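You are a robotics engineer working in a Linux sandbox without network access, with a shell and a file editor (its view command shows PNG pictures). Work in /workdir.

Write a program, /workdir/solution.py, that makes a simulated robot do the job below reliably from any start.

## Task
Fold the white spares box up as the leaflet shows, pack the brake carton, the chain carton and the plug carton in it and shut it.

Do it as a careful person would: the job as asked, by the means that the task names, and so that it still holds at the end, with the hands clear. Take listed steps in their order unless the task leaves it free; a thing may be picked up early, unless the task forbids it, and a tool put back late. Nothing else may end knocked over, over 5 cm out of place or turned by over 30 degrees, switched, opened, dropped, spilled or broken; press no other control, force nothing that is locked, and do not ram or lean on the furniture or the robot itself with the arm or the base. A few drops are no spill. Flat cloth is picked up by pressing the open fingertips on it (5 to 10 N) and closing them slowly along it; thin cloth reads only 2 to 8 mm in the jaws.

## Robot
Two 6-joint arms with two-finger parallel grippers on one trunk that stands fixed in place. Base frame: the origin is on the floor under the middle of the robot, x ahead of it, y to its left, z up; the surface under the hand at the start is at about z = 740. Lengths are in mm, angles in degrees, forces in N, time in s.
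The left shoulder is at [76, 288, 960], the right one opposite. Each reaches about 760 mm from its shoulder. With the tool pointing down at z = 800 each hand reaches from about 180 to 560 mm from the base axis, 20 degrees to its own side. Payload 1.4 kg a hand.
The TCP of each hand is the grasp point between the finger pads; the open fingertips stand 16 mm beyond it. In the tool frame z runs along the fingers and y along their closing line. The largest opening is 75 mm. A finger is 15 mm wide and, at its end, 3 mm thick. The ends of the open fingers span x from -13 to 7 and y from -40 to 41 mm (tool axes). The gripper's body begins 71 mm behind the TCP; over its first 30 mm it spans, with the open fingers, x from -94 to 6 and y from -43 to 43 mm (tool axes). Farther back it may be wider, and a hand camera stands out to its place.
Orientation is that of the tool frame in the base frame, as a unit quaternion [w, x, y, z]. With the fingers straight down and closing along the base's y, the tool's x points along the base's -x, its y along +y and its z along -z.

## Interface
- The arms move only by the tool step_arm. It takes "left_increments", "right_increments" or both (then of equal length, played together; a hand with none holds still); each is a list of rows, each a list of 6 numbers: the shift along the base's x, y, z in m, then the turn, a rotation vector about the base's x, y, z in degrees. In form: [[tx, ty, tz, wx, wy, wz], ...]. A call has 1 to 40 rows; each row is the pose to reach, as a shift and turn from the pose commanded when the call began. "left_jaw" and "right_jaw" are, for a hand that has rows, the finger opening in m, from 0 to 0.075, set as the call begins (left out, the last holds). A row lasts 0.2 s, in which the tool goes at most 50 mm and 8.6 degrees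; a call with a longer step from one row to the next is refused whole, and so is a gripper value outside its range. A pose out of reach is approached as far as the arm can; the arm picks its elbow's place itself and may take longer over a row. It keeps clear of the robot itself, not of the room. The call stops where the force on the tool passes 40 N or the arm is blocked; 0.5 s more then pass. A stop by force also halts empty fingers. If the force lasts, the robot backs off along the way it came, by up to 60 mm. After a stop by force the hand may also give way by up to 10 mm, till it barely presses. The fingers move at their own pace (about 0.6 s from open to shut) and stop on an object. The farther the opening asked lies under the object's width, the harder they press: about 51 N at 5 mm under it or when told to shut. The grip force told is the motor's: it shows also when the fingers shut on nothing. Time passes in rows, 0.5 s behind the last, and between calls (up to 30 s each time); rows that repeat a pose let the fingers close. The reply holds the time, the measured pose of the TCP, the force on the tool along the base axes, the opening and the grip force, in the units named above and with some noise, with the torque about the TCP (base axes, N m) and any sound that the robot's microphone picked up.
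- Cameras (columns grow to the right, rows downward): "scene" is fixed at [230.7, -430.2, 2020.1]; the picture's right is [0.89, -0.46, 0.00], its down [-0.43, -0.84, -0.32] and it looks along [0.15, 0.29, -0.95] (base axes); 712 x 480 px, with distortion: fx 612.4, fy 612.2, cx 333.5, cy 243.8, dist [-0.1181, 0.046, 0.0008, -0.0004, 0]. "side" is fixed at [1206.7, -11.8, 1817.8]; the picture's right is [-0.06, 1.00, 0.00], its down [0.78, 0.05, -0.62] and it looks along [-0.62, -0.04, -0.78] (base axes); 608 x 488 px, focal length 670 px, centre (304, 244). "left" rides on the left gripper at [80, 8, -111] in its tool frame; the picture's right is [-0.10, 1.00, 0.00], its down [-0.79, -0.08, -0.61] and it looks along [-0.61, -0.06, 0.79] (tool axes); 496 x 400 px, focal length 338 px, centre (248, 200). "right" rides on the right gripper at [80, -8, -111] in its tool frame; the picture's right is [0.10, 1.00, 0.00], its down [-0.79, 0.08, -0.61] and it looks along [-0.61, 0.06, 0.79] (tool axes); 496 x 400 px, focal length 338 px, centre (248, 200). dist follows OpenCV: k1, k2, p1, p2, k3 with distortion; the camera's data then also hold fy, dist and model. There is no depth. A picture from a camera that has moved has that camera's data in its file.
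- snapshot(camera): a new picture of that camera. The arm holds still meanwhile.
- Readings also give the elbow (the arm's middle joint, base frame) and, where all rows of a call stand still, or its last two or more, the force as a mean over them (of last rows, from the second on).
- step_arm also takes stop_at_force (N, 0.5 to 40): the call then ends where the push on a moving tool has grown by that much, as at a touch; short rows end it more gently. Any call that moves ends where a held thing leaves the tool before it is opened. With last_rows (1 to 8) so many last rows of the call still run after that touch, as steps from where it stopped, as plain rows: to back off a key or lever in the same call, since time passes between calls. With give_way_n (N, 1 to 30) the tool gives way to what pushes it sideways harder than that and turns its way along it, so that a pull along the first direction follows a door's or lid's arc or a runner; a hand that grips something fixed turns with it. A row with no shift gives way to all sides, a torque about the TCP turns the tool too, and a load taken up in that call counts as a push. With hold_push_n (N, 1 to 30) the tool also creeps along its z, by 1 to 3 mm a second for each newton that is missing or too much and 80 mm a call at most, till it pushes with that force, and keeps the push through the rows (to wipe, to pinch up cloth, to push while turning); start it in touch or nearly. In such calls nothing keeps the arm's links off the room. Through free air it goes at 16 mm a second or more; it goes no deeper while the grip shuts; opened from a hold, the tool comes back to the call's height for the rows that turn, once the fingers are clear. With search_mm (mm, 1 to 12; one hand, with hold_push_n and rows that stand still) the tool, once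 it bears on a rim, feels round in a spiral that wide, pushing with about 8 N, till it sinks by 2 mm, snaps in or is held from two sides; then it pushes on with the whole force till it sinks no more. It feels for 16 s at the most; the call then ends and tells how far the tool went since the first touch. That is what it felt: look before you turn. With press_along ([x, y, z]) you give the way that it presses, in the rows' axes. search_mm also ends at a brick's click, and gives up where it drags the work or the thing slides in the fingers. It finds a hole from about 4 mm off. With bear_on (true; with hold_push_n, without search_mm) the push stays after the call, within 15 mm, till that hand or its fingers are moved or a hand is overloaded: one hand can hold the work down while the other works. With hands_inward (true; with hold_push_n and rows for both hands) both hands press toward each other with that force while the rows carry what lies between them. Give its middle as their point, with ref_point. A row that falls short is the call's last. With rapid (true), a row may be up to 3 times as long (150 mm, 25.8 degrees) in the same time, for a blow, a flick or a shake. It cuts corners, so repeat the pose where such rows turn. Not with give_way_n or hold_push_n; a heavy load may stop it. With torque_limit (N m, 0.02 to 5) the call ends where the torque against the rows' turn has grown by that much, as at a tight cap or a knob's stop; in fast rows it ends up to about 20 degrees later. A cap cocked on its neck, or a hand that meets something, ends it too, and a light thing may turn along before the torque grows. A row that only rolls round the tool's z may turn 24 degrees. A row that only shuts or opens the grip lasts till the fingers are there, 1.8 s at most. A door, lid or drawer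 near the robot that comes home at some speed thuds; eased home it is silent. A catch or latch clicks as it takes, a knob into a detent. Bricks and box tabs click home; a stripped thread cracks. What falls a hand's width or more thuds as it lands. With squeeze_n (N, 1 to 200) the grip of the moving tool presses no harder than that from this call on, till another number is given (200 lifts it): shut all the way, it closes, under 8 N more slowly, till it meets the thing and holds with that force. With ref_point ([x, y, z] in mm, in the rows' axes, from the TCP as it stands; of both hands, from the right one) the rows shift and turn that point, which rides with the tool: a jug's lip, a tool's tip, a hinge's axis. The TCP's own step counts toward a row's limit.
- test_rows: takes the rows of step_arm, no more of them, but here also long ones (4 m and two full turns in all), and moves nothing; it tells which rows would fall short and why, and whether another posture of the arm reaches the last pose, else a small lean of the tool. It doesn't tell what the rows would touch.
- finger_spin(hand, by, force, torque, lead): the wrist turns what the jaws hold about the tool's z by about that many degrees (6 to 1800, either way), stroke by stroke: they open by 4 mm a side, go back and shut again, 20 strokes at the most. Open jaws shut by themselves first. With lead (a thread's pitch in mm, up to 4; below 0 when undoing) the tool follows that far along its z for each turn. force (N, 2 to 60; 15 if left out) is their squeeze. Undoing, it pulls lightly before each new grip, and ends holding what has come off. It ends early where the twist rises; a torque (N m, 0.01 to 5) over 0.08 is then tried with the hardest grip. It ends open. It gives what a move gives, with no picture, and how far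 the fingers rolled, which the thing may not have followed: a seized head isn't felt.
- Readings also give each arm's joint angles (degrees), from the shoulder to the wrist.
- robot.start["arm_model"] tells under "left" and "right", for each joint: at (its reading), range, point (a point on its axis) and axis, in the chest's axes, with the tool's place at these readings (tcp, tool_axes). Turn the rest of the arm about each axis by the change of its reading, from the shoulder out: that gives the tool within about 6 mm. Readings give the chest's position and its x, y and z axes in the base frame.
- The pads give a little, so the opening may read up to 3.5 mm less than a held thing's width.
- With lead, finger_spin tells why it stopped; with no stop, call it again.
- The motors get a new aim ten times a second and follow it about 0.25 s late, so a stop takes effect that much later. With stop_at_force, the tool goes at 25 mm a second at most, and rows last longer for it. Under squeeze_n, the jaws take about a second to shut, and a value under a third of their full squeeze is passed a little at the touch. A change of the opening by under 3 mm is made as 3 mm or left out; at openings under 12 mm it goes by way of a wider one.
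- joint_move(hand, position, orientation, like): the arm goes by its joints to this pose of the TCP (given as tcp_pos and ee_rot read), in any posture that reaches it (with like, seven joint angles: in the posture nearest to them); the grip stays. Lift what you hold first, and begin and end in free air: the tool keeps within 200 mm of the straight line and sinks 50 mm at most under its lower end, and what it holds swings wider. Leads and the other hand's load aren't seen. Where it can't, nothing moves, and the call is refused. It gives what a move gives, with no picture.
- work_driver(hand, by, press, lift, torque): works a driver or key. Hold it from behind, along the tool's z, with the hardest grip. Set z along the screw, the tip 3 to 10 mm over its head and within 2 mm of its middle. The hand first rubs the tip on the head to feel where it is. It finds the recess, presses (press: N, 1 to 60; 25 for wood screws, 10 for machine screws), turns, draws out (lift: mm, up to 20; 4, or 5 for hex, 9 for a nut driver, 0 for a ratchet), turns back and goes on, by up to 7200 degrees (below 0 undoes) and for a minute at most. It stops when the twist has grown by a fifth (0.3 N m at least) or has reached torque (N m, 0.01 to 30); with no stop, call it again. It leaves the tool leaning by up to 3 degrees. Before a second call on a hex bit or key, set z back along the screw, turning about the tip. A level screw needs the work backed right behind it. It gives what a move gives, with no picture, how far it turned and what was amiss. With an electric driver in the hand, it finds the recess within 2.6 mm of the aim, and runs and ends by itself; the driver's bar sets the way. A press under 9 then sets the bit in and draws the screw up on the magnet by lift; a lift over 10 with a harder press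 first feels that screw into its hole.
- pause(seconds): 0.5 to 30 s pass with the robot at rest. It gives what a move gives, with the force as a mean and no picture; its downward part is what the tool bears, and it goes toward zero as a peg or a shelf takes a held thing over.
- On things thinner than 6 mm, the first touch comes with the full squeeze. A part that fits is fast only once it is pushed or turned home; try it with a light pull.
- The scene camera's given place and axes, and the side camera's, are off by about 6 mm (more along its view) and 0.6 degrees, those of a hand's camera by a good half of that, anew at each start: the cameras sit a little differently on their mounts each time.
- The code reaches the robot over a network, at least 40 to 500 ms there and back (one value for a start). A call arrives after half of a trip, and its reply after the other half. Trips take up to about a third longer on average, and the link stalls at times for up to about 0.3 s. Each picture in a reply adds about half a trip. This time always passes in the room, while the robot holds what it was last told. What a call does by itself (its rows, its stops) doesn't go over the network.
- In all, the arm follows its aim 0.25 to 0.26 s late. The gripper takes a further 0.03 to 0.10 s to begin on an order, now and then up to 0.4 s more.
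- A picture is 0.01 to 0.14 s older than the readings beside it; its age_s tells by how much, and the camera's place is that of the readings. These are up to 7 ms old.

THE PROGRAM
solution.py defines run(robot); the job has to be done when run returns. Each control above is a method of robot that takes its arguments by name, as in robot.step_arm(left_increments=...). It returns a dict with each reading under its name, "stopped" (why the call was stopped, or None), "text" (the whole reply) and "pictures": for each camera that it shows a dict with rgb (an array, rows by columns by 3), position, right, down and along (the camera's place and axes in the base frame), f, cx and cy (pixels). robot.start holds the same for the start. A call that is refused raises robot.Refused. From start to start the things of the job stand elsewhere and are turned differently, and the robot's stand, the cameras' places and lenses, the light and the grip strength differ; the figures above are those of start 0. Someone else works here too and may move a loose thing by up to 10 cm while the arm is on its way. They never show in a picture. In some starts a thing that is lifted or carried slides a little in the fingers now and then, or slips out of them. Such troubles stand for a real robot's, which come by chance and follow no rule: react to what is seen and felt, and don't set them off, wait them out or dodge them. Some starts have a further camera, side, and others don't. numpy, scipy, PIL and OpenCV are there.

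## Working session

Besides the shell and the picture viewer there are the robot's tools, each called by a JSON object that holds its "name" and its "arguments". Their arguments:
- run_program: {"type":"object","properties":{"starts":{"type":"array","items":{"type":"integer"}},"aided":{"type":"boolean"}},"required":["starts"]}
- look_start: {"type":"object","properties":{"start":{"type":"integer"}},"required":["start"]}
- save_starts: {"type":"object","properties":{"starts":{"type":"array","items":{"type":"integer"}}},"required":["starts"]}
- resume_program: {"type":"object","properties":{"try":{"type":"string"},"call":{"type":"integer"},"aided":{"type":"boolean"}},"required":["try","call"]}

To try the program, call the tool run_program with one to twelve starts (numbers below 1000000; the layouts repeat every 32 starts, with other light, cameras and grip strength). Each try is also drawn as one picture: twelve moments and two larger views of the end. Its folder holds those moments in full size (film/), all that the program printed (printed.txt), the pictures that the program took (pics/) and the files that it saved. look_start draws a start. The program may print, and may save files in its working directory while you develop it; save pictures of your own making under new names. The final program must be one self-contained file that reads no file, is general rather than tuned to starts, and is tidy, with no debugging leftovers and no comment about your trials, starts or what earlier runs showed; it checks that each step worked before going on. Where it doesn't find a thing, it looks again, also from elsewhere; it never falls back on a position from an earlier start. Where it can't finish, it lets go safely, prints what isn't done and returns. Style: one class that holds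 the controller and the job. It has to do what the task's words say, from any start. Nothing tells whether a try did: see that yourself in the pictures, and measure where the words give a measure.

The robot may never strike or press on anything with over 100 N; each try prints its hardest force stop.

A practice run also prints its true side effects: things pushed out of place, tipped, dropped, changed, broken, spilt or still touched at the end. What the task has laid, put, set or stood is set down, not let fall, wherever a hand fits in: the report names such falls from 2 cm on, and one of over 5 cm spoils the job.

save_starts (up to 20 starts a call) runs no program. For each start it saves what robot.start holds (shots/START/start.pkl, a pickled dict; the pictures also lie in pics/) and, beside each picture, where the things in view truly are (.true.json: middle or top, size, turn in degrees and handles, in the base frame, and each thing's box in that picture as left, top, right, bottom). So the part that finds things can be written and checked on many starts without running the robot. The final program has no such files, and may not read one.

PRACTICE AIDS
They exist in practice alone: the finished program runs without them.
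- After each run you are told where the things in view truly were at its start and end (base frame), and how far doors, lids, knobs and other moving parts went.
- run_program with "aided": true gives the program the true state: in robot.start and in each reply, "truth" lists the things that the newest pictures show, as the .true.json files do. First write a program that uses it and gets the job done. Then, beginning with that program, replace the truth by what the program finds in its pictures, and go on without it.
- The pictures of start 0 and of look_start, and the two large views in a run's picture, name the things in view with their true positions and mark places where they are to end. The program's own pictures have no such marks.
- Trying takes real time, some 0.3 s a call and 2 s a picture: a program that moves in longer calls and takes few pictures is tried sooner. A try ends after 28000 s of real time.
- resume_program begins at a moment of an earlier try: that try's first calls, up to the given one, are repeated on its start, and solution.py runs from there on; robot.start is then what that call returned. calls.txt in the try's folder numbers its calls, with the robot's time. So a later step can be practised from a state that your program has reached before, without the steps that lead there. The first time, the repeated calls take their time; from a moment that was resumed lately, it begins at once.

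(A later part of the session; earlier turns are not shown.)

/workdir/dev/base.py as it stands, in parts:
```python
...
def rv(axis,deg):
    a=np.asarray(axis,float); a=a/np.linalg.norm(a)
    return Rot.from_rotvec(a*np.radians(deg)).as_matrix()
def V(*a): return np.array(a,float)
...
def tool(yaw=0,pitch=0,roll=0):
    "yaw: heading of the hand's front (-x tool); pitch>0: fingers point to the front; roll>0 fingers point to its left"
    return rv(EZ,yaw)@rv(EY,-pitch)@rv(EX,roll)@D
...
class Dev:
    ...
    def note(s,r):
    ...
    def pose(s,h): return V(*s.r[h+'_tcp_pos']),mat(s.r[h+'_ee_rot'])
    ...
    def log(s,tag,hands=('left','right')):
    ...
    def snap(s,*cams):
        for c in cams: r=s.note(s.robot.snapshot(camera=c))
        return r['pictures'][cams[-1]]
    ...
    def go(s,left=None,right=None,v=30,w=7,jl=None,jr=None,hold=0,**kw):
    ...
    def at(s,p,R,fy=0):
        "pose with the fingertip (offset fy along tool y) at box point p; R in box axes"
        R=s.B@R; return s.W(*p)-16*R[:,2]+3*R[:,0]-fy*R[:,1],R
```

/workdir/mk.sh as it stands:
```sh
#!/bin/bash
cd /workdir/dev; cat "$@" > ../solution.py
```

View /workdir/start0/pics/000_scene.png

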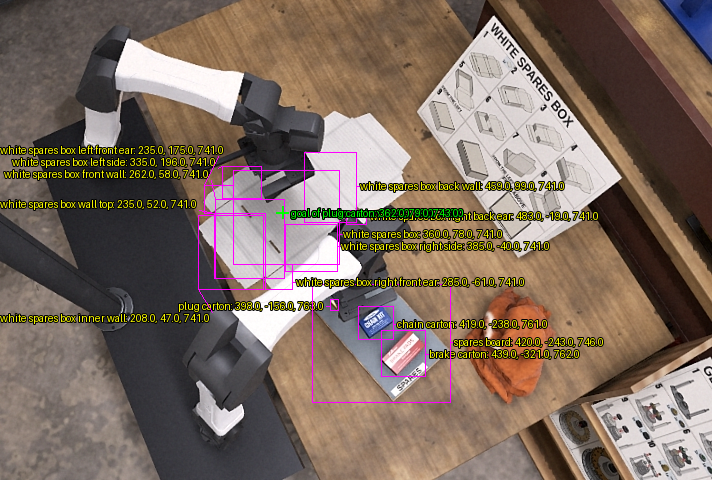

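```bash
cd /workdir; cat runs/014_start0/printed.txt | cut -c1-260; cat runs/014_start0/calls.txt | cut -c1-150; cat runs/015_start0/printed.txt | cut -c1-260 | head -8; cat dev/e1.py
```

```text
[10] above: l tip[-126.3  132.5   11.1] F[ 0.6 -0.3  2.3] e[-0.1 -0.2  0.3] w75 r tip[ 71.2 -31.    3.8] F[ 4.5 -5.8 25.7] e[-0.3 -0.2 -0.4] w0 box[360.0, 79.0, 741.0],-78.0,t0 
[12] touch: l tip[-125.9  132.9   -0.6] F[ 1.9  3.7 -0.4] e[0. 0. 0.] w75  | stopped in row 6 (left hand): touch; the commanded pose now lies on the row's line, as far along as the tool g
[14] in: l tip[-125.3  130.8   -0.5] F[ 2.5  6.1 -0.4] e[ 0.9 -0.4 -0.2] w75 
[15] in: l tip[-125.5  126.9   -0.9] F[ 2.1  5.9 -0.5] e[ 1.5 -0.3 -0.6] w75 
[17] in: l tip[-125.2  126.2   -1.2] F[ 0.2  8.  -2. ] e[ 2.6 -0.2 -1. ] w75 
[18] in: l tip[-125.5  125.7   -1.9] F[1.4 7.2 0.7] e[ 3.6 -0.2 -1.2] w75 
[20] up: l tip[-125.6  125.5    1.2] F[-1.7  3.1 -1.7] e[ 3.8 -0.  -1.1] w75 lbe=2.9
[21] up: l tip[-126.   124.4    9.8] F[-3.   3.6 -2.5] e[ 3.7  0.1 -1.2] w75 lbe=11.8
[23] up: l tip[-126.7  121.3   20. ] F[-1.9  0.5 -0.1] e[ 3.3  0.4 -1.1] w75 lbe=22.8
[24] up: l tip[-126.6  117.2   28.4] F[ 1.6  7.3 -1.6] e[ 3.2  0.3 -1.1] w75 lbe=31.6
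[25] up: l tip[-127.3  101.1   34.7] F[ 1.3  4.4 -1.2] e[ 0.6  0.3 -0.6] w75 lbe=11.2
[27] up: l tip[-127.    95.1   41.3] F[ 1.8  4.2 -1.5] e[ 0.5  0.2 -0.4] w75 box[360.0, 80.0, 741.0],-78.0,t0 lbe=11.2
[28] up: l tip[-127.2   87.7   47.1] F[ 1.8  3.8 -1.3] e[ 0.5  0.2 -0.6] w75 lbe=11.2
[29] off: l tip[-131.    95.6   64.4] F[ 1.  -0.3 -2.4] e[ 0.2  0.3 -0. ] w75 lbe=11.2
1 0.1 s snapshot
2 3.4 s step_arm
3 6.6 s step_arm
4 8.6 s step_arm
5 9.9 s step_arm
6 11.8 s step_arm
7 12.1 s snapshot
8 13.7 s step_arm
9 15.3 s step_arm
10 16.8 s step_arm
11 18.4 s step_arm
12 19.5 s step_arm
13 21.1 s step_arm
14 22.6 s step_arm
15 24.0 s step_arm
16 25.3 s step_arm
17 26.6 s step_arm
18 28.0 s step_arm
19 28.2 s snapshot
20 29.3 s step_arm
['stopped', 'text', 'clock', 'left_tcp_pos', 'left_ee_rot', 'left_contact_force', 'left_ft_torque', 'left_width', 'left_gripper_force', 'left_joint angles', 'left_elbow', 'right_tcp_pos', 'right_ee_rot', 'right_contact_force', 'right_still pressing with', 'rig
[32] under: l tip[-127.1  121.1   71.3] F[-2.4 -6.2 -0.1] e[10.1  0.3  0.1] w75 r tip[ 71.3 -30.2   3.5] F[ 4.9 -5.9 26.5] e[-0.1  0.1  0. ] w0 box[360.0, 80.0, 741.0],-78.0,t0 lbe=11.2 | left hand SHORT: row 5 (row 5: joint 4 at its end (1 is at the shoulder)
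[34] fold 50: l tip[-128.3  108.9   89.3] F[ 2.5  5.5 -1.8] e[10.3 -0.2 -0.2] w75 lbe=11.2
[36] back: l tip[-125.5  119.7   70.1] F[-1.7 -6.   1.7] e[10.   0.   0.1] w75 lbe=11.2
[39] fold 70: l tip[-127.2   94.2   99. ] F[ 1.8  5.5 -0.8] e[ 9.9 -0.2 -0.2] w75 box[361.0, 80.0, 741.0],-78.0,t0 lbe=11.2
[42] back: l tip[-124.1  119.9   67.3] F[-1.4 -2.7  0.9] e[ 9.8 -0.3  0.1] w75 lbe=11.2
[45] fold 90: l tip[-128.4   81.4  101.2] F[ 0.9  4.  -1.5] e[ 9.6 -0.  -0.4] w75 lbe=11.2
[48] back: l tip[-125.1  113.5   80.5] F[-1.3 -4.1 -0.1] e[ 9.8 -0.2  0.3] w75 box[361.0, 81.0, 741.0],-78.0,t0 lbe=11.2
def run(robot):
    s=Dev(robot); s.snap('side'); 
    Rr=tool(135,25); L=['left']
    Rl=tool(0,0,-12); fy=37.5; s.fy=fy
    s.go(left=s.at((-127,133,100),Rl,fy),jl=75)
    s.go(right=[s.at((70,-30,100),Rr),s.at((70,-30,10),Rr)],jr=0)
    s.go(right=[s.cmd['right']],hold=5,hold_push_n=25,bear_on=True,press_along=[0,0,-1])
    s.go(left=s.at((-127,133,10),Rl,fy)); s.log('above')
    s.go(left=s.at((-127,133,-15),Rl,fy),v=3,stop_at_force=6); s.log('touch',L)
    p,R=s.cmd['left']; s.snap('left')
    for i in range(4):
        fz=s.r['left_contact_force'][2]
        p=p+s.B@V(0,-6,0.5 if i==0 else np.clip((fz-4)*0.4,-1,3)); s.go(left=(p,R),v=2); s.log('in',L)
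    for a in range(5,66,10):
        t=np.radians(a); s.go(left=(p+s.B@V(0,-55*(1-np.cos(t))+a*0.15,55*np.sin(t)),R),v=3); s.log('up',L)
    s.snap('left')
    s.go(left=(s.pose('left')[0]+s.B@V(0,10,20),R)); s.log('off',L)
    Rl=tool(0,0,-20)
    def arc(b,r=40): 
        t=np.radians(b); return s.at((-122,73.5+r*np.cos(t)+1.5*np.sin(t),1.5+r*np.sin(t)-1.5*np.cos(t)),Rl,fy)
    a0=s.ang['lbe']
    if a0>12:
        s.go(left=[s.at((-122,140,70),Rl,fy),s.at((-122,140,7),Rl,fy),arc(10)],v=12)
        for a in (70,90,110,130,150):
            s.go(left=[arc(b) for b in np.linspace(max(10,s.ang['lbe']-10),a,6)],v=8,hold=1); s.log(f'fold {a}',L)
            s.go(left=[arc(b) for b in np.linspace(a,10,10)],v=8,hold=1); s.log(f'back',L)
        s.note(robot.pause(seconds=10)); s.log('wait',L)
        s.note(robot.pause(seconds=20)); s.log('wait',L)
        s.snap('left','side')
```

```bash
cd /workdir; cat > dev/e2.py <<'E'
def run(robot):
    s=Dev(robot); s.snap('left'); 
    L=['left']; fy=37.5; s.fy=fy
    Rl=tool(0,0,-12)
    P=lambda y,z: s.at((-124,y,z),Rl,fy)
    def arc(b,r=32): 
        t=np.radians(b); return P(73.5+r*np.cos(t)+1.5*np.sin(t),1.5+r*np.sin(t)-1.5*np.cos(t))
    s.go(left=[P(138,70),P(138,3)],v=12); s.log('down',L)
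    s.go(left=[P(122,3),P(114,10)],v=4); s.log('in',L)
    s.go(left=[P(108,14)],v=4); s.log('in',L)
    s.go(left=[P(100,18)],v=4); s.log('in',L)
    s.go(left=[P(130,10)],v=8); s.log('back',L)
    for a in (70,90,110,130,150,170):
        s.go(left=[P(100,18)]+[arc(b) for b in np.linspace(60,a,4)],v=8,hold=1); s.log(f'fold {a}',L)
        s.go(left=[arc(b) for b in np.linspace(a,60,4)]+[P(125,15)],v=10,hold=1); s.log(f'back',L)
    s.note(robot.pause(seconds=10)); s.log('wait',L)
    s.note(robot.pause(seconds=20)); s.log('wait',L)
    s.snap('left','side')
E
./mk.sh base.py e2.py
```

```text
(no output)
```

{"name": "resume_program", "arguments": {"try": "014_start0", "call": 20, "aided": true}}

```text
start 0: the program ran to its end; ended at 109 s after 22 calls; force stops 0; side effects: spares box is still touched; picture: runs/016_start0/film.png
truly, at the start (base frame, mm): white spares box middle [360.0, 78.0, 741.0], turned -78.0 degrees; brake carton middle [439.0, -321.0, 762.0], turned 18.0 degrees; white spares box inside top [362.0, 79.0, 743.0], turned -78.0 degrees; chain carton middle [419.0, -238.0, 761.0], turned 8.0 degrees; plug carton middle [398.0, -156.0, 763.0], turned 17.0 degrees; white spares box front wall middle [262.0, 58.0, 741.0], turned to -0.0 degrees (shut 90.0, open 0.0); spares board middle [420.0, -243.0, 746.0], turned 14.0 degrees; white spares box wall top middle [235.0, 52.0, 741.0], turned to -0.0 degrees (shut 90.0, open 0.0); white spares box inner wall middle [208.0, 47.0, 741.0], turned to 0.0 degrees (shut 90.0, open 0.0); white spares box left side middle [335.0, 196.0, 741.0], turned to 0.0 degrees (shut 90.0, open 0.0); white spares box right side middle [385.0, -40.0, 741.0], turned to 0.0 degrees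 (shut 90.0, open 0.0); white spares box left front ear middle [235.0, 175.0, 741.0], turned to -0.0 degrees (shut 90.0, open 0.0); white spares box right front ear middle [285.0, -61.0, 741.0], turned to -0.0 degrees (shut 90.0, open 0.0); white spares box back wall middle [459.0, 99.0, 741.0], turned to -0.0 degrees (shut 90.0, open 0.0); white spares box left back ear middle [434.0, 217.0, 741.0], turned to 0.0 degrees (shut 90.0, open 0.0); white spares box right back ear middle [483.0, -19.0, 741.0], turned to 0.0 degrees (shut 90.0, open 0.0)
truly, at the end (base frame, mm): white spares box middle [363.0, 83.0, 741.0], turned -78.0 degrees; brake carton middle [439.0, -321.0, 762.0], turned 18.0 degrees; white spares box inside top [365.0, 84.0, 743.0], turned -78.0 degrees; chain carton middle [419.0, -238.0, 761.0], turned 8.0 degrees; plug carton middle [398.0, -156.0, 763.0], turned 17.0 degrees; white spares box left back ear middle [434.0, 222.0, 748.0], turned to 13.1 degrees (shut 90.0, open 0.0); white spares box right side middle [389.0, -34.0, 742.0], turned to 0.1 degrees (shut 90.0, open 0.0); white spares box right front ear middle [289.0, -56.0, 742.0], turned to 0.1 degrees (shut 90.0, open 0.0); white spares box front wall middle [265.0, 62.0, 742.0], turned to 0.1 degrees (shut 90.0, open 0.0); white spares box left side middle [337.0, 201.0, 742.0], turned to 0.0 degrees (shut 90.0, open 0.0); white spares box left lid wing middle [534.0, 234.0, 742.0], turned to -0.0 degrees (shut 90.0, open 0.0); white spares box wall top middle [238.0, 56.0, 742.0], turned to -0.0 degrees (shut 90.0, open 0.0); white spares box back wall middle [461.0, 105.0, 741.0], turned to 0.0 degrees (shut 90.0, open 0.0); white spares box inner wall middle [212.0, 50.0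, 742.0], turned to -0.0 degrees (shut 90.0, open 0.0); white spares box right back ear middle [487.0, -13.0, 742.0], turned to 0.0 degrees (shut 90.0, open 0.0); white spares box lid middle [555.0, 125.0, 742.0], turned to -0.0 degrees (shut 90.0, open 0.0)
truly, parts that move: white spares box front wall turns from 90 (shut) to 0 (open) degrees: -0 at the start, -0 to 0.1 on the way, 0.1 at the end; white spares box wall top turns from 90 (shut) to 0 (open) degrees: -0 at the start, -0 to -0 on the way, -0 at the end; white spares box inner wall turns from 90 (shut) to 0 (open) degrees: 0 at the start, 0 to 0 on the way, -0 at the end; white spares box left side turns from 90 (shut) to 0 (open) degrees: 0 at the start, 0 to 0 on the way, 0 at the end; white spares box right side turns from 90 (shut) to 0 (open) degrees: 0 at the start, 0 to 0.1 on the way, 0.1 at the end; white spares box left front ear turns from 90 (shut) to 0 (open) degrees: -0 at the start, -0 to -0 on the way, 0 at the end; white spares box right front ear turns from 90 (shut) to 0 (open) degrees: -0 at the start, -0 to 0.1 on the way, 0.1 at the end; white spares box back wall turns from 90 (shut) to 0 (open) degrees: -0 at the start, -0 to -0 on the way, 0 at the end
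[32] down: l tip[-121.8  138.7    8.2] F[ 0.1 -1.3  1.2] e[ 0.1 -0.3  0. ] w75 box[360.0, 80.0, 741.0],-78.0,t0 lbe=11.2
[35] in: l tip[-121.8  122.5   12. ] F[ 1.5  5.9 -2.4] e[ 1.4 -0.1 -0.8] w75 lbe=19.1
[36] in: l tip[-121.6  120.5   16.8] F[ 1.2  5.8 -1. ] e[ 2.3  0.  -1. ] w75 lbe=24.9
[37] in: l tip[-122.2  117.5   21.5] F[-0.2  7.5 -0.4] e[ 3.6  0.4 -1.1] w75 lbe=30.8
[39] back: l tip[-121.8  132.5   14.4] F[-2.5 -4.8  1. ] e[ 0.5  0.3 -0.2] w75 lbe=13.1
[42] fold 70: l tip[-121.9   88.3   32.5] F[ 1.4  3.6 -1.2] e[ 0.2  0.1 -0.8] w75 lbe=13.2
[44] back: l tip[-121.   126.3   19.1] F[-2.4 -4.5  1.3] e[ 0.3 -0.2 -0.1] w75 box[361.0, 80.0, 741.0],-78.0,t0 lbe=13.2
[47] fold 90: l tip[-123.4   76.3   36. ] F[ 2.4  4.9 -1.5] e[-0.   0.2 -0.6] w75 lbe=13.2
[49] back: l tip[-119.1  124.8   20.2] F[-2.6 -4.5  1.6] e[ 0.2 -0.4 -0.1] w75 box[361.0, 81.0, 741.0],-78.0,t0 lbe=13.2
[53] fold 110: l tip[-122.2   65.3   35.3] F[ 0.8  4.1 -1.3] e[-0.1  0.2 -0.7] w75 lbe=13.2
[55] back: l tip[-120.   126.7   19.8] F[-2.  -4.3  1.8] e[ 0.2 -0.4  0. ] w75 lbe=13.2
[59] fold 130: l tip[-122.4   55.8   30.4] F[ 1.9  4.4 -0.6] e[-0.   0.2 -0.6] w75 lbe=13.2
[62] back: l tip[-121.8  127.    19.3] F[-1.7 -4.   0.4] e[ 0.2 -0.4  0. ] w75 lbe=13.2
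[66] fold 150: l tip[-124.    47.8   22.9] F[ 1.3  4.1 -1.3] e[ 0.   0.1 -0.6] w75 lbe=13.1
[69] back: l tip[-118.7  125.2   20.4] F[-2.1 -3.6  0.5] e[ 0.2 -0.4 -0.1] w75 box[362.0, 82.0, 741.0],-78.0,t0 lbe=13.1
[73] fold 170: l tip[-121.7   44.9   13.3] F[-0.5  1.3  1.9] e[ 0.3  0.1 -0.6] w75 lbe=13.1
[77] back: l tip[-120.6  127.6   19.5] F[-2.3 -6.1  1.1] e[ 0.2 -0.4  0. ] w75 lbe=13.1
[87] wait: l tip[-120.5  127.9   19.4] F[-1.3 -1.7 -0.5] e[ 0.2 -0.4  0. ] w75 lbe=13.1
[108] wait: l tip[-119.9  126.8   19.1] F[ 0.2 -1.1  0.1] e[ 0.2 -0.4  0. ] w75 box[363.0, 83.0, 741.0],-78.0,t0 lbe=13.1
```

```bash
cd /workdir; cat > dev/e3.py <<'E'
def run(robot):
    s=Dev(robot); s.snap('side'); L=['left']
    def tq(): 
        R=s.pose('left')[1]; print('     torque tool',(R.T@V(*s.r['left_ft_torque'])*100).round(0),'grip',s.r['left_gripper_force'],'w',s.r['left_width'])
    # tool y = hand's left = box -X ; inner finger fy=-w/2
    w=62; s.fy=-w/2
    P=lambda z,roll,w,x=-92: s.at((x,0,z),tool(90,0,roll),-w/2)
    s.go(left=[P(100,-8,w),P(15,-8,w)],jl=w); s.log('above',L); s.snap('left')
    kw=dict(hold_push_n=20,bear_on=True,press_along=[0,0,-1])
    s.go(left=[P(8,-8,w)],v=4)
    s.go(left=[s.cmd['left']],hold=6,**kw); s.log('press',L); tq()
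    z=8
    for r in (-6,-4,-2,0,2):
        p,R=s.cmd['left']
        s.go(left=[(p,s.B@tool(90,0,r))],hold=2,**kw); s.log(f'roll {r}',L); tq()
    s.snap('left')
E
./mk.sh base.py e3.py
```

```text
(no output)
```

{"name": "run_program", "arguments": {"starts": [0], "aided": true}}

```text
start 0: the program ran to its end; ended at 14 s after 11 calls; force stops 0; side effects: spares box is still touched; picture: runs/017_start0/film.png
truly, at the start (base frame, mm): white spares box middle [360.0, 78.0, 741.0], turned -78.0 degrees; brake carton middle [439.0, -321.0, 762.0], turned 18.0 degrees; white spares box inside top [362.0, 79.0, 743.0], turned -78.0 degrees; chain carton middle [419.0, -238.0, 761.0], turned 8.0 degrees; plug carton middle [398.0, -156.0, 763.0], turned 17.0 degrees; white spares box front wall middle [262.0, 58.0, 741.0], turned to -0.0 degrees (shut 90.0, open 0.0); spares board middle [420.0, -243.0, 746.0], turned 14.0 degrees; white spares box wall top middle [235.0, 52.0, 741.0], turned to -0.0 degrees (shut 90.0, open 0.0); white spares box inner wall middle [208.0, 47.0, 741.0], turned to 0.0 degrees (shut 90.0, open 0.0); white spares box left side middle [335.0, 196.0, 741.0], turned to 0.0 degrees (shut 90.0, open 0.0); white spares box right side middle [385.0, -40.0, 741.0], turned to 0.0 degrees (shut 90.0, open 0.0); white spares box left front ear middle [235.0, 175.0, 741.0], turned to -0.0 degrees (shut 90.0, open 0.0); white spares box right front ear middle [285.0, -61.0, 741.0], turned to -0.0 degrees (shut 90.0, open 0.0); white spares box back wall middle [459.0, 99.0, 741.0], turned to -0.0 degrees (shut 90.0, open 0.0); white spares box left back ear middle [434.0, 217.0, 741.0], turned to 0.0 degrees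 (shut 90.0, open 0.0); white spares box right back ear middle [483.0, -19.0, 741.0], turned to 0.0 degrees (shut 90.0, open 0.0)
truly, at the end (base frame, mm): white spares box middle [360.0, 78.0, 741.0], turned -78.0 degrees; brake carton middle [439.0, -321.0, 762.0], turned 18.0 degrees; white spares box inside top [362.0, 79.0, 743.0], turned -78.0 degrees; chain carton middle [419.0, -238.0, 761.0], turned 8.0 degrees; plug carton middle [398.0, -156.0, 763.0], turned 17.0 degrees; white spares box left side middle [335.0, 196.0, 741.0], turned to 0.1 degrees (shut 90.0, open 0.0); white spares box left front ear middle [235.0, 175.0, 742.0], turned to 0.0 degrees (shut 90.0, open 0.0); white spares box left back ear middle [434.0, 217.0, 741.0], turned to 0.1 degrees (shut 90.0, open 0.0); white spares box front wall middle [262.0, 58.0, 742.0], turned to 0.0 degrees (shut 90.0, open 0.0); white spares box back wall middle [459.0, 99.0, 741.0], turned to 0.1 degrees (shut 90.0, open 0.0); white spares box wall top middle [235.0, 52.0, 742.0], turned to -0.0 degrees (shut 90.0, open 0.0); white spares box inner wall middle [208.0, 47.0, 742.0], turned to -0.0 degrees (shut 90.0, open 0.0); white spares box left lid wing middle [533.0, 227.0, 742.0], turned to 0.0 degrees (shut 90.0, open 0.0); spares board middle [420.0, -243.0, 746.0], turned 14.0 degrees; white spares box lid middle [552.0, 119.0, 742.0], turned to -0.0 degrees (shut 90.0, open 0.0); white spares box right side middle [385.0, -40.0, 742.0], turned to -0.0 degrees (shut 90.0, open 0.0)
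truly, parts that move: white spares box front wall turns from 90 (shut) to 0 (open) degrees: -0 at the start, -0 to -0 on the way, 0 at the end; white spares box wall top turns from 90 (shut) to 0 (open) degrees: -0 at the start, -0 to -0 on the way, -0 at the end; white spares box inner wall turns from 90 (shut) to 0 (open) degrees: 0 at the start, 0 to 0 on the way, -0 at the end; white spares box left side turns from 90 (shut) to 0 (open) degrees: 0 at the start, 0 to 0.1 on the way, 0.1 at the end; white spares box right side turns from 90 (shut) to 0 (open) degrees: 0 at the start, 0 to 0 on the way, -0 at the end; white spares box left front ear turns from 90 (shut) to 0 (open) degrees: -0 at the start, -0 to -0 on the way, 0 at the end; white spares box right front ear turns from 90 (shut) to 0 (open) degrees: -0 at the start, -0 to -0 on the way, -0 at the end; white spares box back wall turns from 90 (shut) to 0 (open) degrees: -0 at the start, -0 to 0.1 on the way, 0.1 at the end
[3] above: l tip[-91.8   0.8  16.3] F[ 0.1 -0.5  2.3] e[-0.   0.2 -0. ] w62 box[360.0, 78.0, 741.0],-78.0,t0 
[6] press: l tip[-91.9  -0.3   7. ] F[-1.2  0.2 21.3] e[-0.4  0.4 -0.1] w62 
     torque tool [-62. -14.   7.] grip 0.1 w 61.8
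[8] roll -6: l tip[-91.8  -0.5   5.5] F[-1.1  0.2 21.4] e[-0.2 -0.1 -0.2] w62 
     torque tool [-58. -12.  13.] grip 0.1 w 61.8
[9] roll -4: l tip[-92.1  -0.2   3.8] F[-1.8 -0.5 19.5] e[-0.5 -0.4 -0.3] w62 
     torque tool [-51. -11.   9.] grip 0.0 w 61.8
[10] roll -2: l tip[-92.7   0.    1.6] F[-0.3  0.4 22.1] e[-0.4 -0.4 -0.3] w62 
     torque tool [-56. -12.   6.] grip 0.0 w 61.8
[12] roll 0: l tip[-92.2  -0.3   0.1] F[-4.3  3.  21.9] e[-0.4 -0.8 -0.3] w62 
     torque tool [ 77. -19. -12.] grip 0.0 w 61.5
[13] roll 2: l tip[-92.4  -0.3   0.2] F[-5.   3.8 22.5] e[-0.7 -1.3 -0.4] w62 
     torque tool [ 82. -12.  -9.] grip 0.1 w 61.5
```

```bash
cd /workdir; cat > dev/e3.py <<'E'
def run(robot):
    s=Dev(robot); s.snap('side'); L=['left']
    def tq(): 
        R=s.pose('left')[1]; print('     torque tool',(R.T@V(*s.r['left_ft_torque'])*100).round(0),'grip',s.r['left_gripper_force'],'w',s.r['left_width'])
    w=62; s.fy=-w/2
    P=lambda z,roll,w,x=-92: s.at((x,0,z),tool(90,0,roll),-w/2)
    s.go(left=[P(100,-8,w),P(15,-2,w)],jl=w); s.log('above',L)
    s.go(left=[P(0,-2,w),P(-3,-2,w)],v=4,hold=1); s.log('down',L); tq()
    s.go(left=[P(-3,-1.5,w)],hold=2,jl=54); s.log('close',L); tq()
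    s.go(left=[P(-9,-1,w)],v=2,hold=1); s.log('press',L); tq()
    s.go(left=[P(-9,-1,w)],hold=5,jl=30,squeeze_n=15); s.log('squeeze',L); tq()
    w=s.r['left_width']; s.fy=-w/2
    for r in (3,8,15,25,35,45,55):
        s.go(left=[P(-9,r,w,-92-(62-w)/2)],w=3); s.log(f'roll {r}',L); tq()
    s.snap('left','side')
    s.go(left=[s.cmd['left']],hold=3,jl=75); s.log('open',L)
    p,R=s.cmd['left']
    s.go(left=[(p+V(0,0,9),R),P(20,0,75,-85)],w=7); s.log('back',L)
    s.snap('left','side')
E
./mk.sh base.py e3.py
```

```text
(no output)
```

{"name": "run_program", "arguments": {"starts": [0], "aided": true}}

```text
start 0: the program ran to its end; ended at 25 s after 19 calls; force stops 1, the hardest at 40 N; side effects: none; picture: runs/018_start0/film.png
truly, at the start (base frame, mm): white spares box middle [360.0, 78.0, 741.0], turned -78.0 degrees; brake carton middle [439.0, -321.0, 762.0], turned 18.0 degrees; white spares box inside top [362.0, 79.0, 743.0], turned -78.0 degrees; chain carton middle [419.0, -238.0, 761.0], turned 8.0 degrees; plug carton middle [398.0, -156.0, 763.0], turned 17.0 degrees; white spares box front wall middle [262.0, 58.0, 741.0], turned to -0.0 degrees (shut 90.0, open 0.0); spares board middle [420.0, -243.0, 746.0], turned 14.0 degrees; white spares box wall top middle [235.0, 52.0, 741.0], turned to -0.0 degrees (shut 90.0, open 0.0); white spares box inner wall middle [208.0, 47.0, 741.0], turned to 0.0 degrees (shut 90.0, open 0.0); white spares box left side middle [335.0, 196.0, 741.0], turned to 0.0 degrees (shut 90.0, open 0.0); white spares box right side middle [385.0, -40.0, 741.0], turned to 0.0 degrees (shut 90.0, open 0.0); white spares box left front ear middle [235.0, 175.0, 741.0], turned to -0.0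 degrees (shut 90.0, open 0.0); white spares box right front ear middle [285.0, -61.0, 741.0], turned to -0.0 degrees (shut 90.0, open 0.0); white spares box back wall middle [459.0, 99.0, 741.0], turned to -0.0 degrees (shut 90.0, open 0.0); white spares box left back ear middle [434.0, 217.0, 741.0], turned to 0.0 degrees (shut 90.0, open 0.0); white spares box right back ear middle [483.0, -19.0, 741.0], turned to 0.0 degrees (shut 90.0, open 0.0)
truly, at the end (base frame, mm): white spares box middle [340.0, 95.0, 741.0], turned -78.0 degrees; brake carton middle [439.0, -321.0, 762.0], turned 18.0 degrees; white spares box inside top [342.0, 96.0, 743.0], turned -78.0 degrees; chain carton middle [419.0, -238.0, 761.0], turned 8.0 degrees; plug carton middle [398.0, -156.0, 763.0], turned 17.0 degrees; white spares box left side middle [315.0, 213.0, 742.0], turned to 0.2 degrees (shut 90.0, open 0.0); white spares box left front ear middle [215.0, 192.0, 742.0], turned to 0.2 degrees (shut 90.0, open 0.0); white spares box left back ear middle [413.0, 234.0, 742.0], turned to 0.2 degrees (shut 90.0, open 0.0); white spares box front wall middle [242.0, 75.0, 742.0], turned to 0.1 degrees (shut 90.0, open 0.0); white spares box back wall middle [439.0, 116.0, 741.0], turned to 0.0 degrees (shut 90.0, open 0.0); white spares box wall top middle [215.0, 69.0, 742.0], turned to -0.0 degrees (shut 90.0, open 0.0); white spares box inner wall middle [188.0, 63.0, 742.0], turned to -0.0 degrees (shut 90.0, open 0.0); white spares box left lid wing middle [512.0, 244.0, 742.0], turned to 0.1 degrees (shut 90.0, open 0.0); spares board middle [420.0, -243.0, 746.0], turned 14.0 degrees; white spares box lid middle [532.0, 136.0, 742.0], turned to 0.0 degrees (shut 90.0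, open 0.0); white spares box right side middle [365.0, -23.0, 742.0], turned to 0.0 degrees (shut 90.0, open 0.0)
truly, parts that move: white spares box front wall turns from 90 (shut) to 0 (open) degrees: -0 at the start, -0 to 0.2 on the way, 0.1 at the end; white spares box wall top turns from 90 (shut) to 0 (open) degrees: -0 at the start, -0 to -0 on the way, -0 at the end; white spares box inner wall turns from 90 (shut) to 0 (open) degrees: 0 at the start, 0 to 0 on the way, -0 at the end; white spares box left side turns from 90 (shut) to 0 (open) degrees: 0 at the start, 0 to 0.2 on the way, 0.2 at the end; white spares box right side turns from 90 (shut) to 0 (open) degrees: 0 at the start, 0 to 0 on the way, 0 at the end; white spares box left front ear turns from 90 (shut) to 0 (open) degrees: -0 at the start, -0 to 0.2 on the way, 0.2 at the end; white spares box right front ear turns from 90 (shut) to 0 (open) degrees: -0 at the start, -0 to -0 on the way, -0 at the end; white spares box back wall turns from 90 (shut) to 0 (open) degrees: -0 at the start, -0 to 0.1 on the way, 0 at the end
[3] above: l tip[-91.    0.7  17.2] F[-0.3 -0.3  2.5] e[-0.1 -0.5 -0.3] w62 box[360.0, 78.0, 741.0],-78.0,t0 
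[5] down: l tip[-92.    0.    1.8] F[-1.1 -0.8 16.4] e[-0.4 -0.3 -0.2] w62 
     torque tool [-44.  -8.   4.] grip 0.0 w 61.8
[6] close: l tip[-92.4  -0.7   1. ] F[-5.1 -0.5 12.6] e[-0.4  0.2 -0.4] w54 box[360.0, 79.0, 741.0],-78.0,t0 
     torque tool [ 35. -14.  -2.] grip 0.1 w 53.5
[8] press: l tip[-93.2  -1.9  -0.3] F[-2.6  0.7 26.7] e[-0.8 -0.2 -0.3] w54 
     torque tool [ 17. -25.   1.] grip 0.1 w 53.5
[9] squeeze: l tip[-91.4  -0.4   1.7] F[-1.6 -1.8  5.4] e[0. 0. 0.] w50 box[359.0, 80.0, 741.0],-78.0,t0  | stopped in row 1 (left hand): the force on the tool passed its limit at 40 N (the readings are from after the 
     torque tool [ 6. -4.  0.] grip 0.1 w 50.5
[10] roll 3: l tip[-100.    -3.4   -1.5] F[-5.9  2.8 28.2] e[-1.2 -0.2 -0.7] w52 
     torque tool [ 91. -21.  -8.] grip 0.0 w 52.5
[12] roll 8: l tip[-101.3   -3.7   -0.6] F[-4.5  2.6 28.1] e[-1.2  0.7 -0.9] w52 
     torque tool [ 93. -25.  -9.] grip 0.2 w 52.5
[13] roll 15: l tip[-101.9   -3.1    1.3] F[-0.6  3.9 28.2] e[-1.2  0.6 -1.2] w52 
     torque tool [ 91. -22. -19.] grip 0.0 w 52.5
[14] roll 25: l tip[-103.    -1.1    4.5] F[ 3.7  3.7 28.2] e[-1.1  1.6 -1.3] w52 
     torque tool [ 91. -15. -20.] grip 0.1 w 52.5
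[16] roll 35: l tip[-104.2   -0.7    5.7] F[ 6.5  3.4 28.5] e[-1.2  2.  -1.9] w52 
     torque tool [ 94. -19. -33.] grip 0.1 w 52.2
[18] roll 45: l tip[-100.2    2.6   11.3] F[ 3.9  3.4 17.7] e[-2.3  4.1 -2.4] w52 box[352.0, 88.0, 741.0],-78.0,t0 
     torque tool [ 48.  -6. -21.] grip 0.0 w 52.2
[19] roll 55: l tip[-96.9   3.5  14.4] F[ 1.3  0.9 13.8] e[-3.7  4.7 -2.9] w52 box[340.0, 100.0, 741.0],-79.0,t0 
     torque tool [ 21.  -8. -15.] grip 0.1 w 52.5
[22] open: l tip[-101.8    5.5   23.1] F[ 3.   2.  16.2] e[-4.4  6.7 -3.7] w74 box[339.0, 100.0, 741.0],-79.0,t0 
[24] back: l tip[-102.3    0.5   16.8] F[ 2.1  2.7 -1.2] e[-0.1  0.7  0.5] w75 box[340.0, 95.0, 741.0],-78.0,t0
```

```bash
cd /workdir; C=[340,150,780] Z=2.2 python3 mont.py last left,side 1 2 '1:'
```

```text
/workdir/runs/018_start0 4
```

View /tmp/a.png

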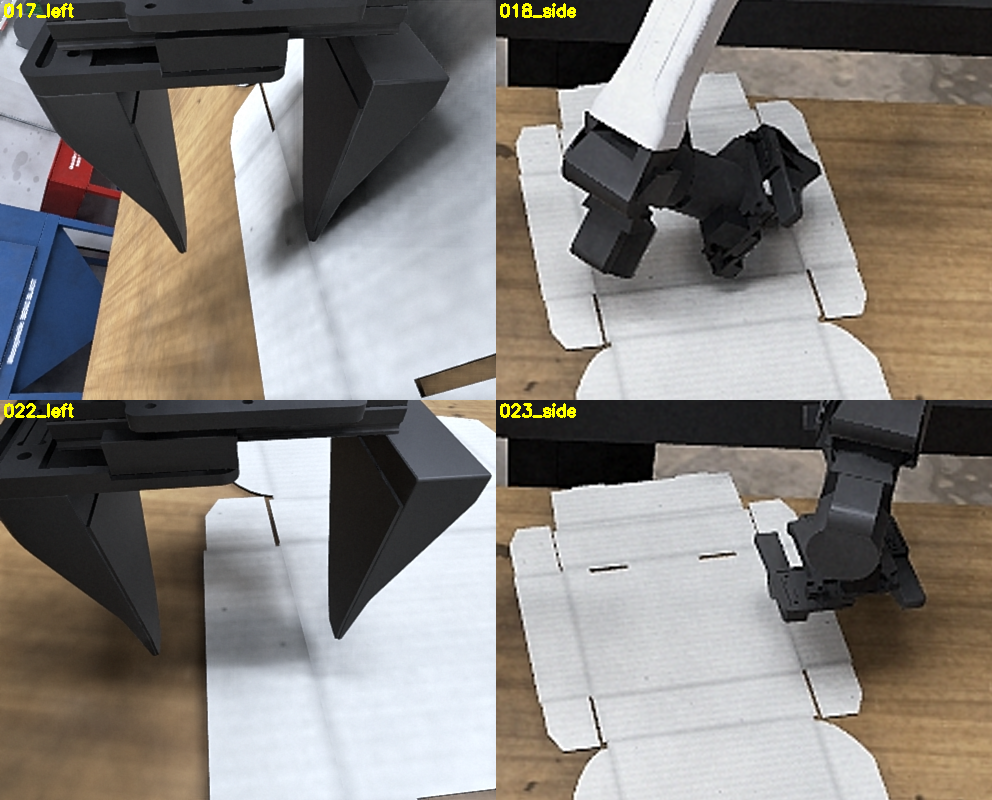

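```bash
cd /workdir
cat > dev/e3.py <<'E'
def run(robot):
    s=Dev(robot); s.snap('side'); L=['left']
    def tq(): 
        R=s.pose('left')[1]; t=R.T@V(*s.r['left_ft_torque']); print('     torque tool',(t*100).round(0),'grip',s.r['left_gripper_force'],'w',s.r['left_width']); return t[0]
    w=66; s.fy=-w/2
    P=lambda z,roll,w,x=-87: s.at((x,0,z),tool(90,0,roll),-w/2)
    s.go(left=[P(100,-8,w),P(15,-3,w)],jl=w); 
    s.go(left=[P(1,-3,w)],v=4,hold=1); s.log('down',L); tq()
    s.go(left=[P(1,-3,w)],hold=2,jl=54); s.log('close',L); tq()
    kw=dict(hold_push_n=20,bear_on=True,press_along=[0,0,-1])
    s.go(left=[s.cmd['left']],hold=4,**kw); s.log('press',L); t=tq()
    r=-3
    while t<0.1 and r<4:
        r+=0.5; s.go(left=[(s.cmd['left'][0],s.B@tool(90,0,r))],hold=1,**kw); s.log(f'roll {r}',L); t=tq()
    s.go(left=[s.cmd['left']],hold=5,jl=30,squeeze_n=10,**kw); s.log('squeeze',L); tq()
    s.snap('left')
    w=s.r['left_width']; s.fy=-w/2
    p,R=s.cmd['left']; c=p+16*R[:,2]-w/2*R[:,1]
    for r2 in (3,8,15,25,35):
        Q=rv(s.B[:,1],r2)
        s.go(left=[(c+Q@(p-c),Q@R)],w=3,**kw); s.log(f'roll {r2}',L); tq()
    s.snap('left','side')
    s.go(left=[s.cmd['left']],hold=3,jl=75); s.log('open',L)
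    p,R=s.pose('left')
    s.go(left=[(p+V(0,0,9),R),P(20,0,75,-85)],w=7); s.log('back',L)
    s.snap('left','side')
E
./mk.sh base.py e3.py
```

```text
(no output)
```

{"name": "run_program", "arguments": {"starts": [0], "aided": true}}

```text
start 0: the program ran to its end; ended at 32 s after 22 calls; force stops 0; side effects: none; picture: runs/019_start0/film.png
truly, at the start (base frame, mm): white spares box middle [360.0, 78.0, 741.0], turned -78.0 degrees; brake carton middle [439.0, -321.0, 762.0], turned 18.0 degrees; white spares box inside top [362.0, 79.0, 743.0], turned -78.0 degrees; chain carton middle [419.0, -238.0, 761.0], turned 8.0 degrees; plug carton middle [398.0, -156.0, 763.0], turned 17.0 degrees; white spares box front wall middle [262.0, 58.0, 741.0], turned to -0.0 degrees (shut 90.0, open 0.0); spares board middle [420.0, -243.0, 746.0], turned 14.0 degrees; white spares box wall top middle [235.0, 52.0, 741.0], turned to -0.0 degrees (shut 90.0, open 0.0); white spares box inner wall middle [208.0, 47.0, 741.0], turned to 0.0 degrees (shut 90.0, open 0.0); white spares box left side middle [335.0, 196.0, 741.0], turned to 0.0 degrees (shut 90.0, open 0.0); white spares box right side middle [385.0, -40.0, 741.0], turned to 0.0 degrees (shut 90.0, open 0.0); white spares box left front ear middle [235.0, 175.0, 741.0], turned to -0.0 degrees (shut 90.0, open 0.0); white spares box right front ear middle [285.0, -61.0, 741.0], turned to -0.0 degrees (shut 90.0, open 0.0); white spares box back wall middle [459.0, 99.0, 741.0], turned to -0.0 degrees (shut 90.0, open 0.0); white spares box left back ear middle [434.0, 217.0, 741.0], turned to 0.0 degrees (shut 90.0, open 0.0); white spares box right back ear middle [483.0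, -19.0, 741.0], turned to 0.0 degrees (shut 90.0, open 0.0)
truly, at the end (base frame, mm): white spares box middle [358.0, 81.0, 741.0], turned -78.0 degrees; brake carton middle [439.0, -321.0, 762.0], turned 18.0 degrees; white spares box inside top [360.0, 81.0, 743.0], turned -78.0 degrees; chain carton middle [419.0, -238.0, 761.0], turned 8.0 degrees; plug carton middle [398.0, -156.0, 763.0], turned 17.0 degrees; white spares box left side middle [333.0, 199.0, 744.0], turned to 5.0 degrees (shut 90.0, open 0.0); white spares box left front ear middle [233.0, 177.0, 744.0], turned to 0.0 degrees (shut 90.0, open 0.0); white spares box left back ear middle [431.0, 219.0, 744.0], turned to 0.1 degrees (shut 90.0, open 0.0); white spares box front wall middle [259.0, 60.0, 742.0], turned to 0.0 degrees (shut 90.0, open 0.0); white spares box back wall middle [457.0, 101.0, 741.0], turned to -0.0 degrees (shut 90.0, open 0.0); white spares box wall top middle [233.0, 54.0, 742.0], turned to -0.0 degrees (shut 90.0, open 0.0); white spares box inner wall middle [206.0, 49.0, 742.0], turned to -0.0 degrees (shut 90.0, open 0.0); white spares box left lid wing middle [531.0, 229.0, 742.0], turned to 0.0 degrees (shut 90.0, open 0.0); spares board middle [420.0, -243.0, 746.0], turned 14.0 degrees; white spares box lid middle [550.0, 121.0, 742.0], turned to 0.0 degrees (shut 90.0, open 0.0); white spares box right side middle [383.0, -37.0, 741.0], turned to -0.0 degrees (shut 90.0, open 0.0)
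truly, parts that move: white spares box front wall turns from 90 (shut) to 0 (open) degrees: -0 at the start, -0 to 0.1 on the way, 0 at the end; white spares box wall top turns from 90 (shut) to 0 (open) degrees: -0 at the start, -0 to -0 on the way, -0 at the end; white spares box inner wall turns from 90 (shut) to 0 (open) degrees: 0 at the start, 0 to 0 on the way, -0 at the end; white spares box left side turns from 90 (shut) to 0 (open) degrees: 0 at the start, 0 to 16.7 on the way, 5 at the end; white spares box right side turns from 90 (shut) to 0 (open) degrees: 0 at the start, 0 to 0 on the way, -0 at the end; white spares box left front ear turns from 90 (shut) to 0 (open) degrees: -0 at the start, -0 to -0 on the way, 0 at the end; white spares box right front ear turns from 90 (shut) to 0 (open) degrees: -0 at the start, -0 to -0 on the way, -0 at the end; white spares box back wall turns from 90 (shut) to 0 (open) degrees: -0 at the start, -0 to 0.2 on the way, -0 at the end
[5] down: l tip[-86.5  -0.    3.5] F[-2.1 -2.1  8. ] e[-0.3 -0.3 -0.2] w66 box[360.0, 78.0, 741.0],-78.0,t0 
     torque tool [-17.  -5.   0.] grip 0.1 w 66.0
[6] close: l tip[-86.9  -0.6   3. ] F[-3.4 -2.4  3.6] e[-0.2  0.1 -0.4] w54 
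     torque tool [-6. -4.  0.] grip 0.4 w 54.0
[8] press: l tip[-87.4  -1.4   1.7] F[-0.1  1.3 21.2] e[-0.6  0.4 -0.4] w54 
     torque tool [-57.  -6.   8.] grip 0.1 w 53.8
[9] roll -2.5: l tip[-87.4  -1.2   1.4] F[-1.7  1.2 21.9] e[-0.6  0.1 -0.2] w54 
     torque tool [-51. -14.  10.] grip 0.1 w 53.8
[10] roll -2.0: l tip[-87.6  -1.2   1.1] F[-0.3  0.7 23.7] e[-1.   0.  -0.4] w54 
     torque tool [-53. -11.   3.] grip 0.0 w 53.8
[11] roll -1.5: l tip[-87.6  -1.2   0.7] F[ 0.2  1.5 21.8] e[-0.7 -0.  -0.3] w54 
     torque tool [-40.  -7.   5.] grip 0.0 w 53.8
[13] roll -1.0: l tip[-87.6  -1.2   0.4] F[-2.4  2.3 22.9] e[-0.6 -0.3 -0.3] w54 
     torque tool [ 11. -19.   6.] grip 0.0 w 53.8
[19] squeeze: l tip[-86.7  -1.4   0.6] F[-3.7  0.8 19.8] e[-0.6 -0.3 -0.3] w53 box[360.0, 79.0, 741.0],-78.0,t0 
     torque tool [ 19. -18.   1.] grip 10.2 w 52.8
[21] roll 3: l tip[-93.7  -1.6   0.5] F[-5.2  1.6 19.9] e[-1.  -0.4 -0.5] w52 ls=3.0
     torque tool [71. -6. -3.] grip 9.3 w 52.5
[22] roll 8: l tip[-94.   -1.6   1.1] F[-4.1  3.1 24.9] e[-1.1 -0.2 -0.7] w52 ls=8.7
     torque tool [ 92. -20. -20.] grip 8.8 w 52.5
[23] roll 15: l tip[-95.   -1.7   2.5] F[-1.   3.4 22.6] e[-1.1  0.2 -1. ] w52 ls=16.7
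     torque tool [ 95. -16. -12.] grip 6.8 w 52.0
[25] roll 25: l tip[-95.2   0.5   2.8] F[ 0.7  2.6 19. ] e[-0.6  0.2 -1. ] w40 box[360.0, 78.0, 741.0],-78.0,t0 ls=5.0
     torque tool [ 49. -13. -13.] grip 0.1 w 40.5
[26] roll 35: l tip[-94.    0.2   1.2] F[ 5.2  2.2 20.1] e[-0.9  0.8 -1.2] w30 box[359.0, 80.0, 741.0],-78.0,t0 ls=5.0
     torque tool [ 49.  -3. -15.] grip 0.1 w 30.2
[29] open: l tip[-108.4   -0.4   12.9] F[ 7.6  6.7 28.9] e[-1.7  5.  -3. ] w73 box[359.0, 81.0, 741.0],-78.0,t0 ls=5.0
[31] back: l tip[-96.1   1.4   9.1] F[ 1.5  3.8 -2.1] e[0.  0.2 0. ] w74 box[358.0, 81.0, 741.0],-78.0,t0 ls=5.0
```

```bash
cd /workdir
cat > dev/e3.py <<'E'
def run(robot):
    s=Dev(robot); s.snap('side'); L=['left']
    kw=dict(hold_push_n=22,bear_on=True,press_along=[0,0,-1])
    def tq(): 
        R=s.pose('left')[1]; t=R.T@V(*s.r['left_ft_torque']); print('     tq',(t*100).round(0),'grip',s.r['left_gripper_force'],'w',s.r['left_width']); return t[0]
    P=lambda z,roll,w,x=-87: s.at((x,0,z),tool(90,0,roll),-w/2)
    for cyc in range(3):
        a=s.ang['ls']; w=70; s.fy=-w/2
        s.go(left=[P(50,0,w),P(10,0,w)],jl=w,squeeze_n=200); 
        s.go(left=[P(2,0,w)],v=4)
        w=9.5+48*np.cos(np.radians(a))+1
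        s.go(left=[s.cmd['left']],hold=2,jl=w); 
        s.go(left=[s.cmd['left']],hold=4,**kw); s.fy=-w/2; s.log('press',L); t=tq()
        s.go(left=[s.cmd['left']],hold=3,jl=10,squeeze_n=14,**kw); s.log('squeeze',L); tq()
        w=s.r['left_width']; s.fy=-w/2
        p,R=s.cmd['left']; c=p+16*R[:,2]-w/2*R[:,1]
        for r2 in (15,30,40):
            Q=rv(s.B[:,1],r2)
            s.go(left=[(c+Q@(p-c),Q@R)],w=3,**kw); s.log(f'roll {r2}',L); tq()
        Q=rv(s.B[:,1],10)
        s.go(left=[(c+Q@(p-c)+V(0,0,8),Q@R)],w=5); s.log('unroll',L)
        s.go(left=[(c+Q@(p-c)+V(0,0,12),Q@R)],hold=3,jl=75,squeeze_n=200); s.log('open',L)
        s.go(left=[P(70,0,75,-85)],w=7); s.log('back',L)
    s.snap('left','side')
E
./mk.sh base.py e3.py
```

```text
(no output)
```

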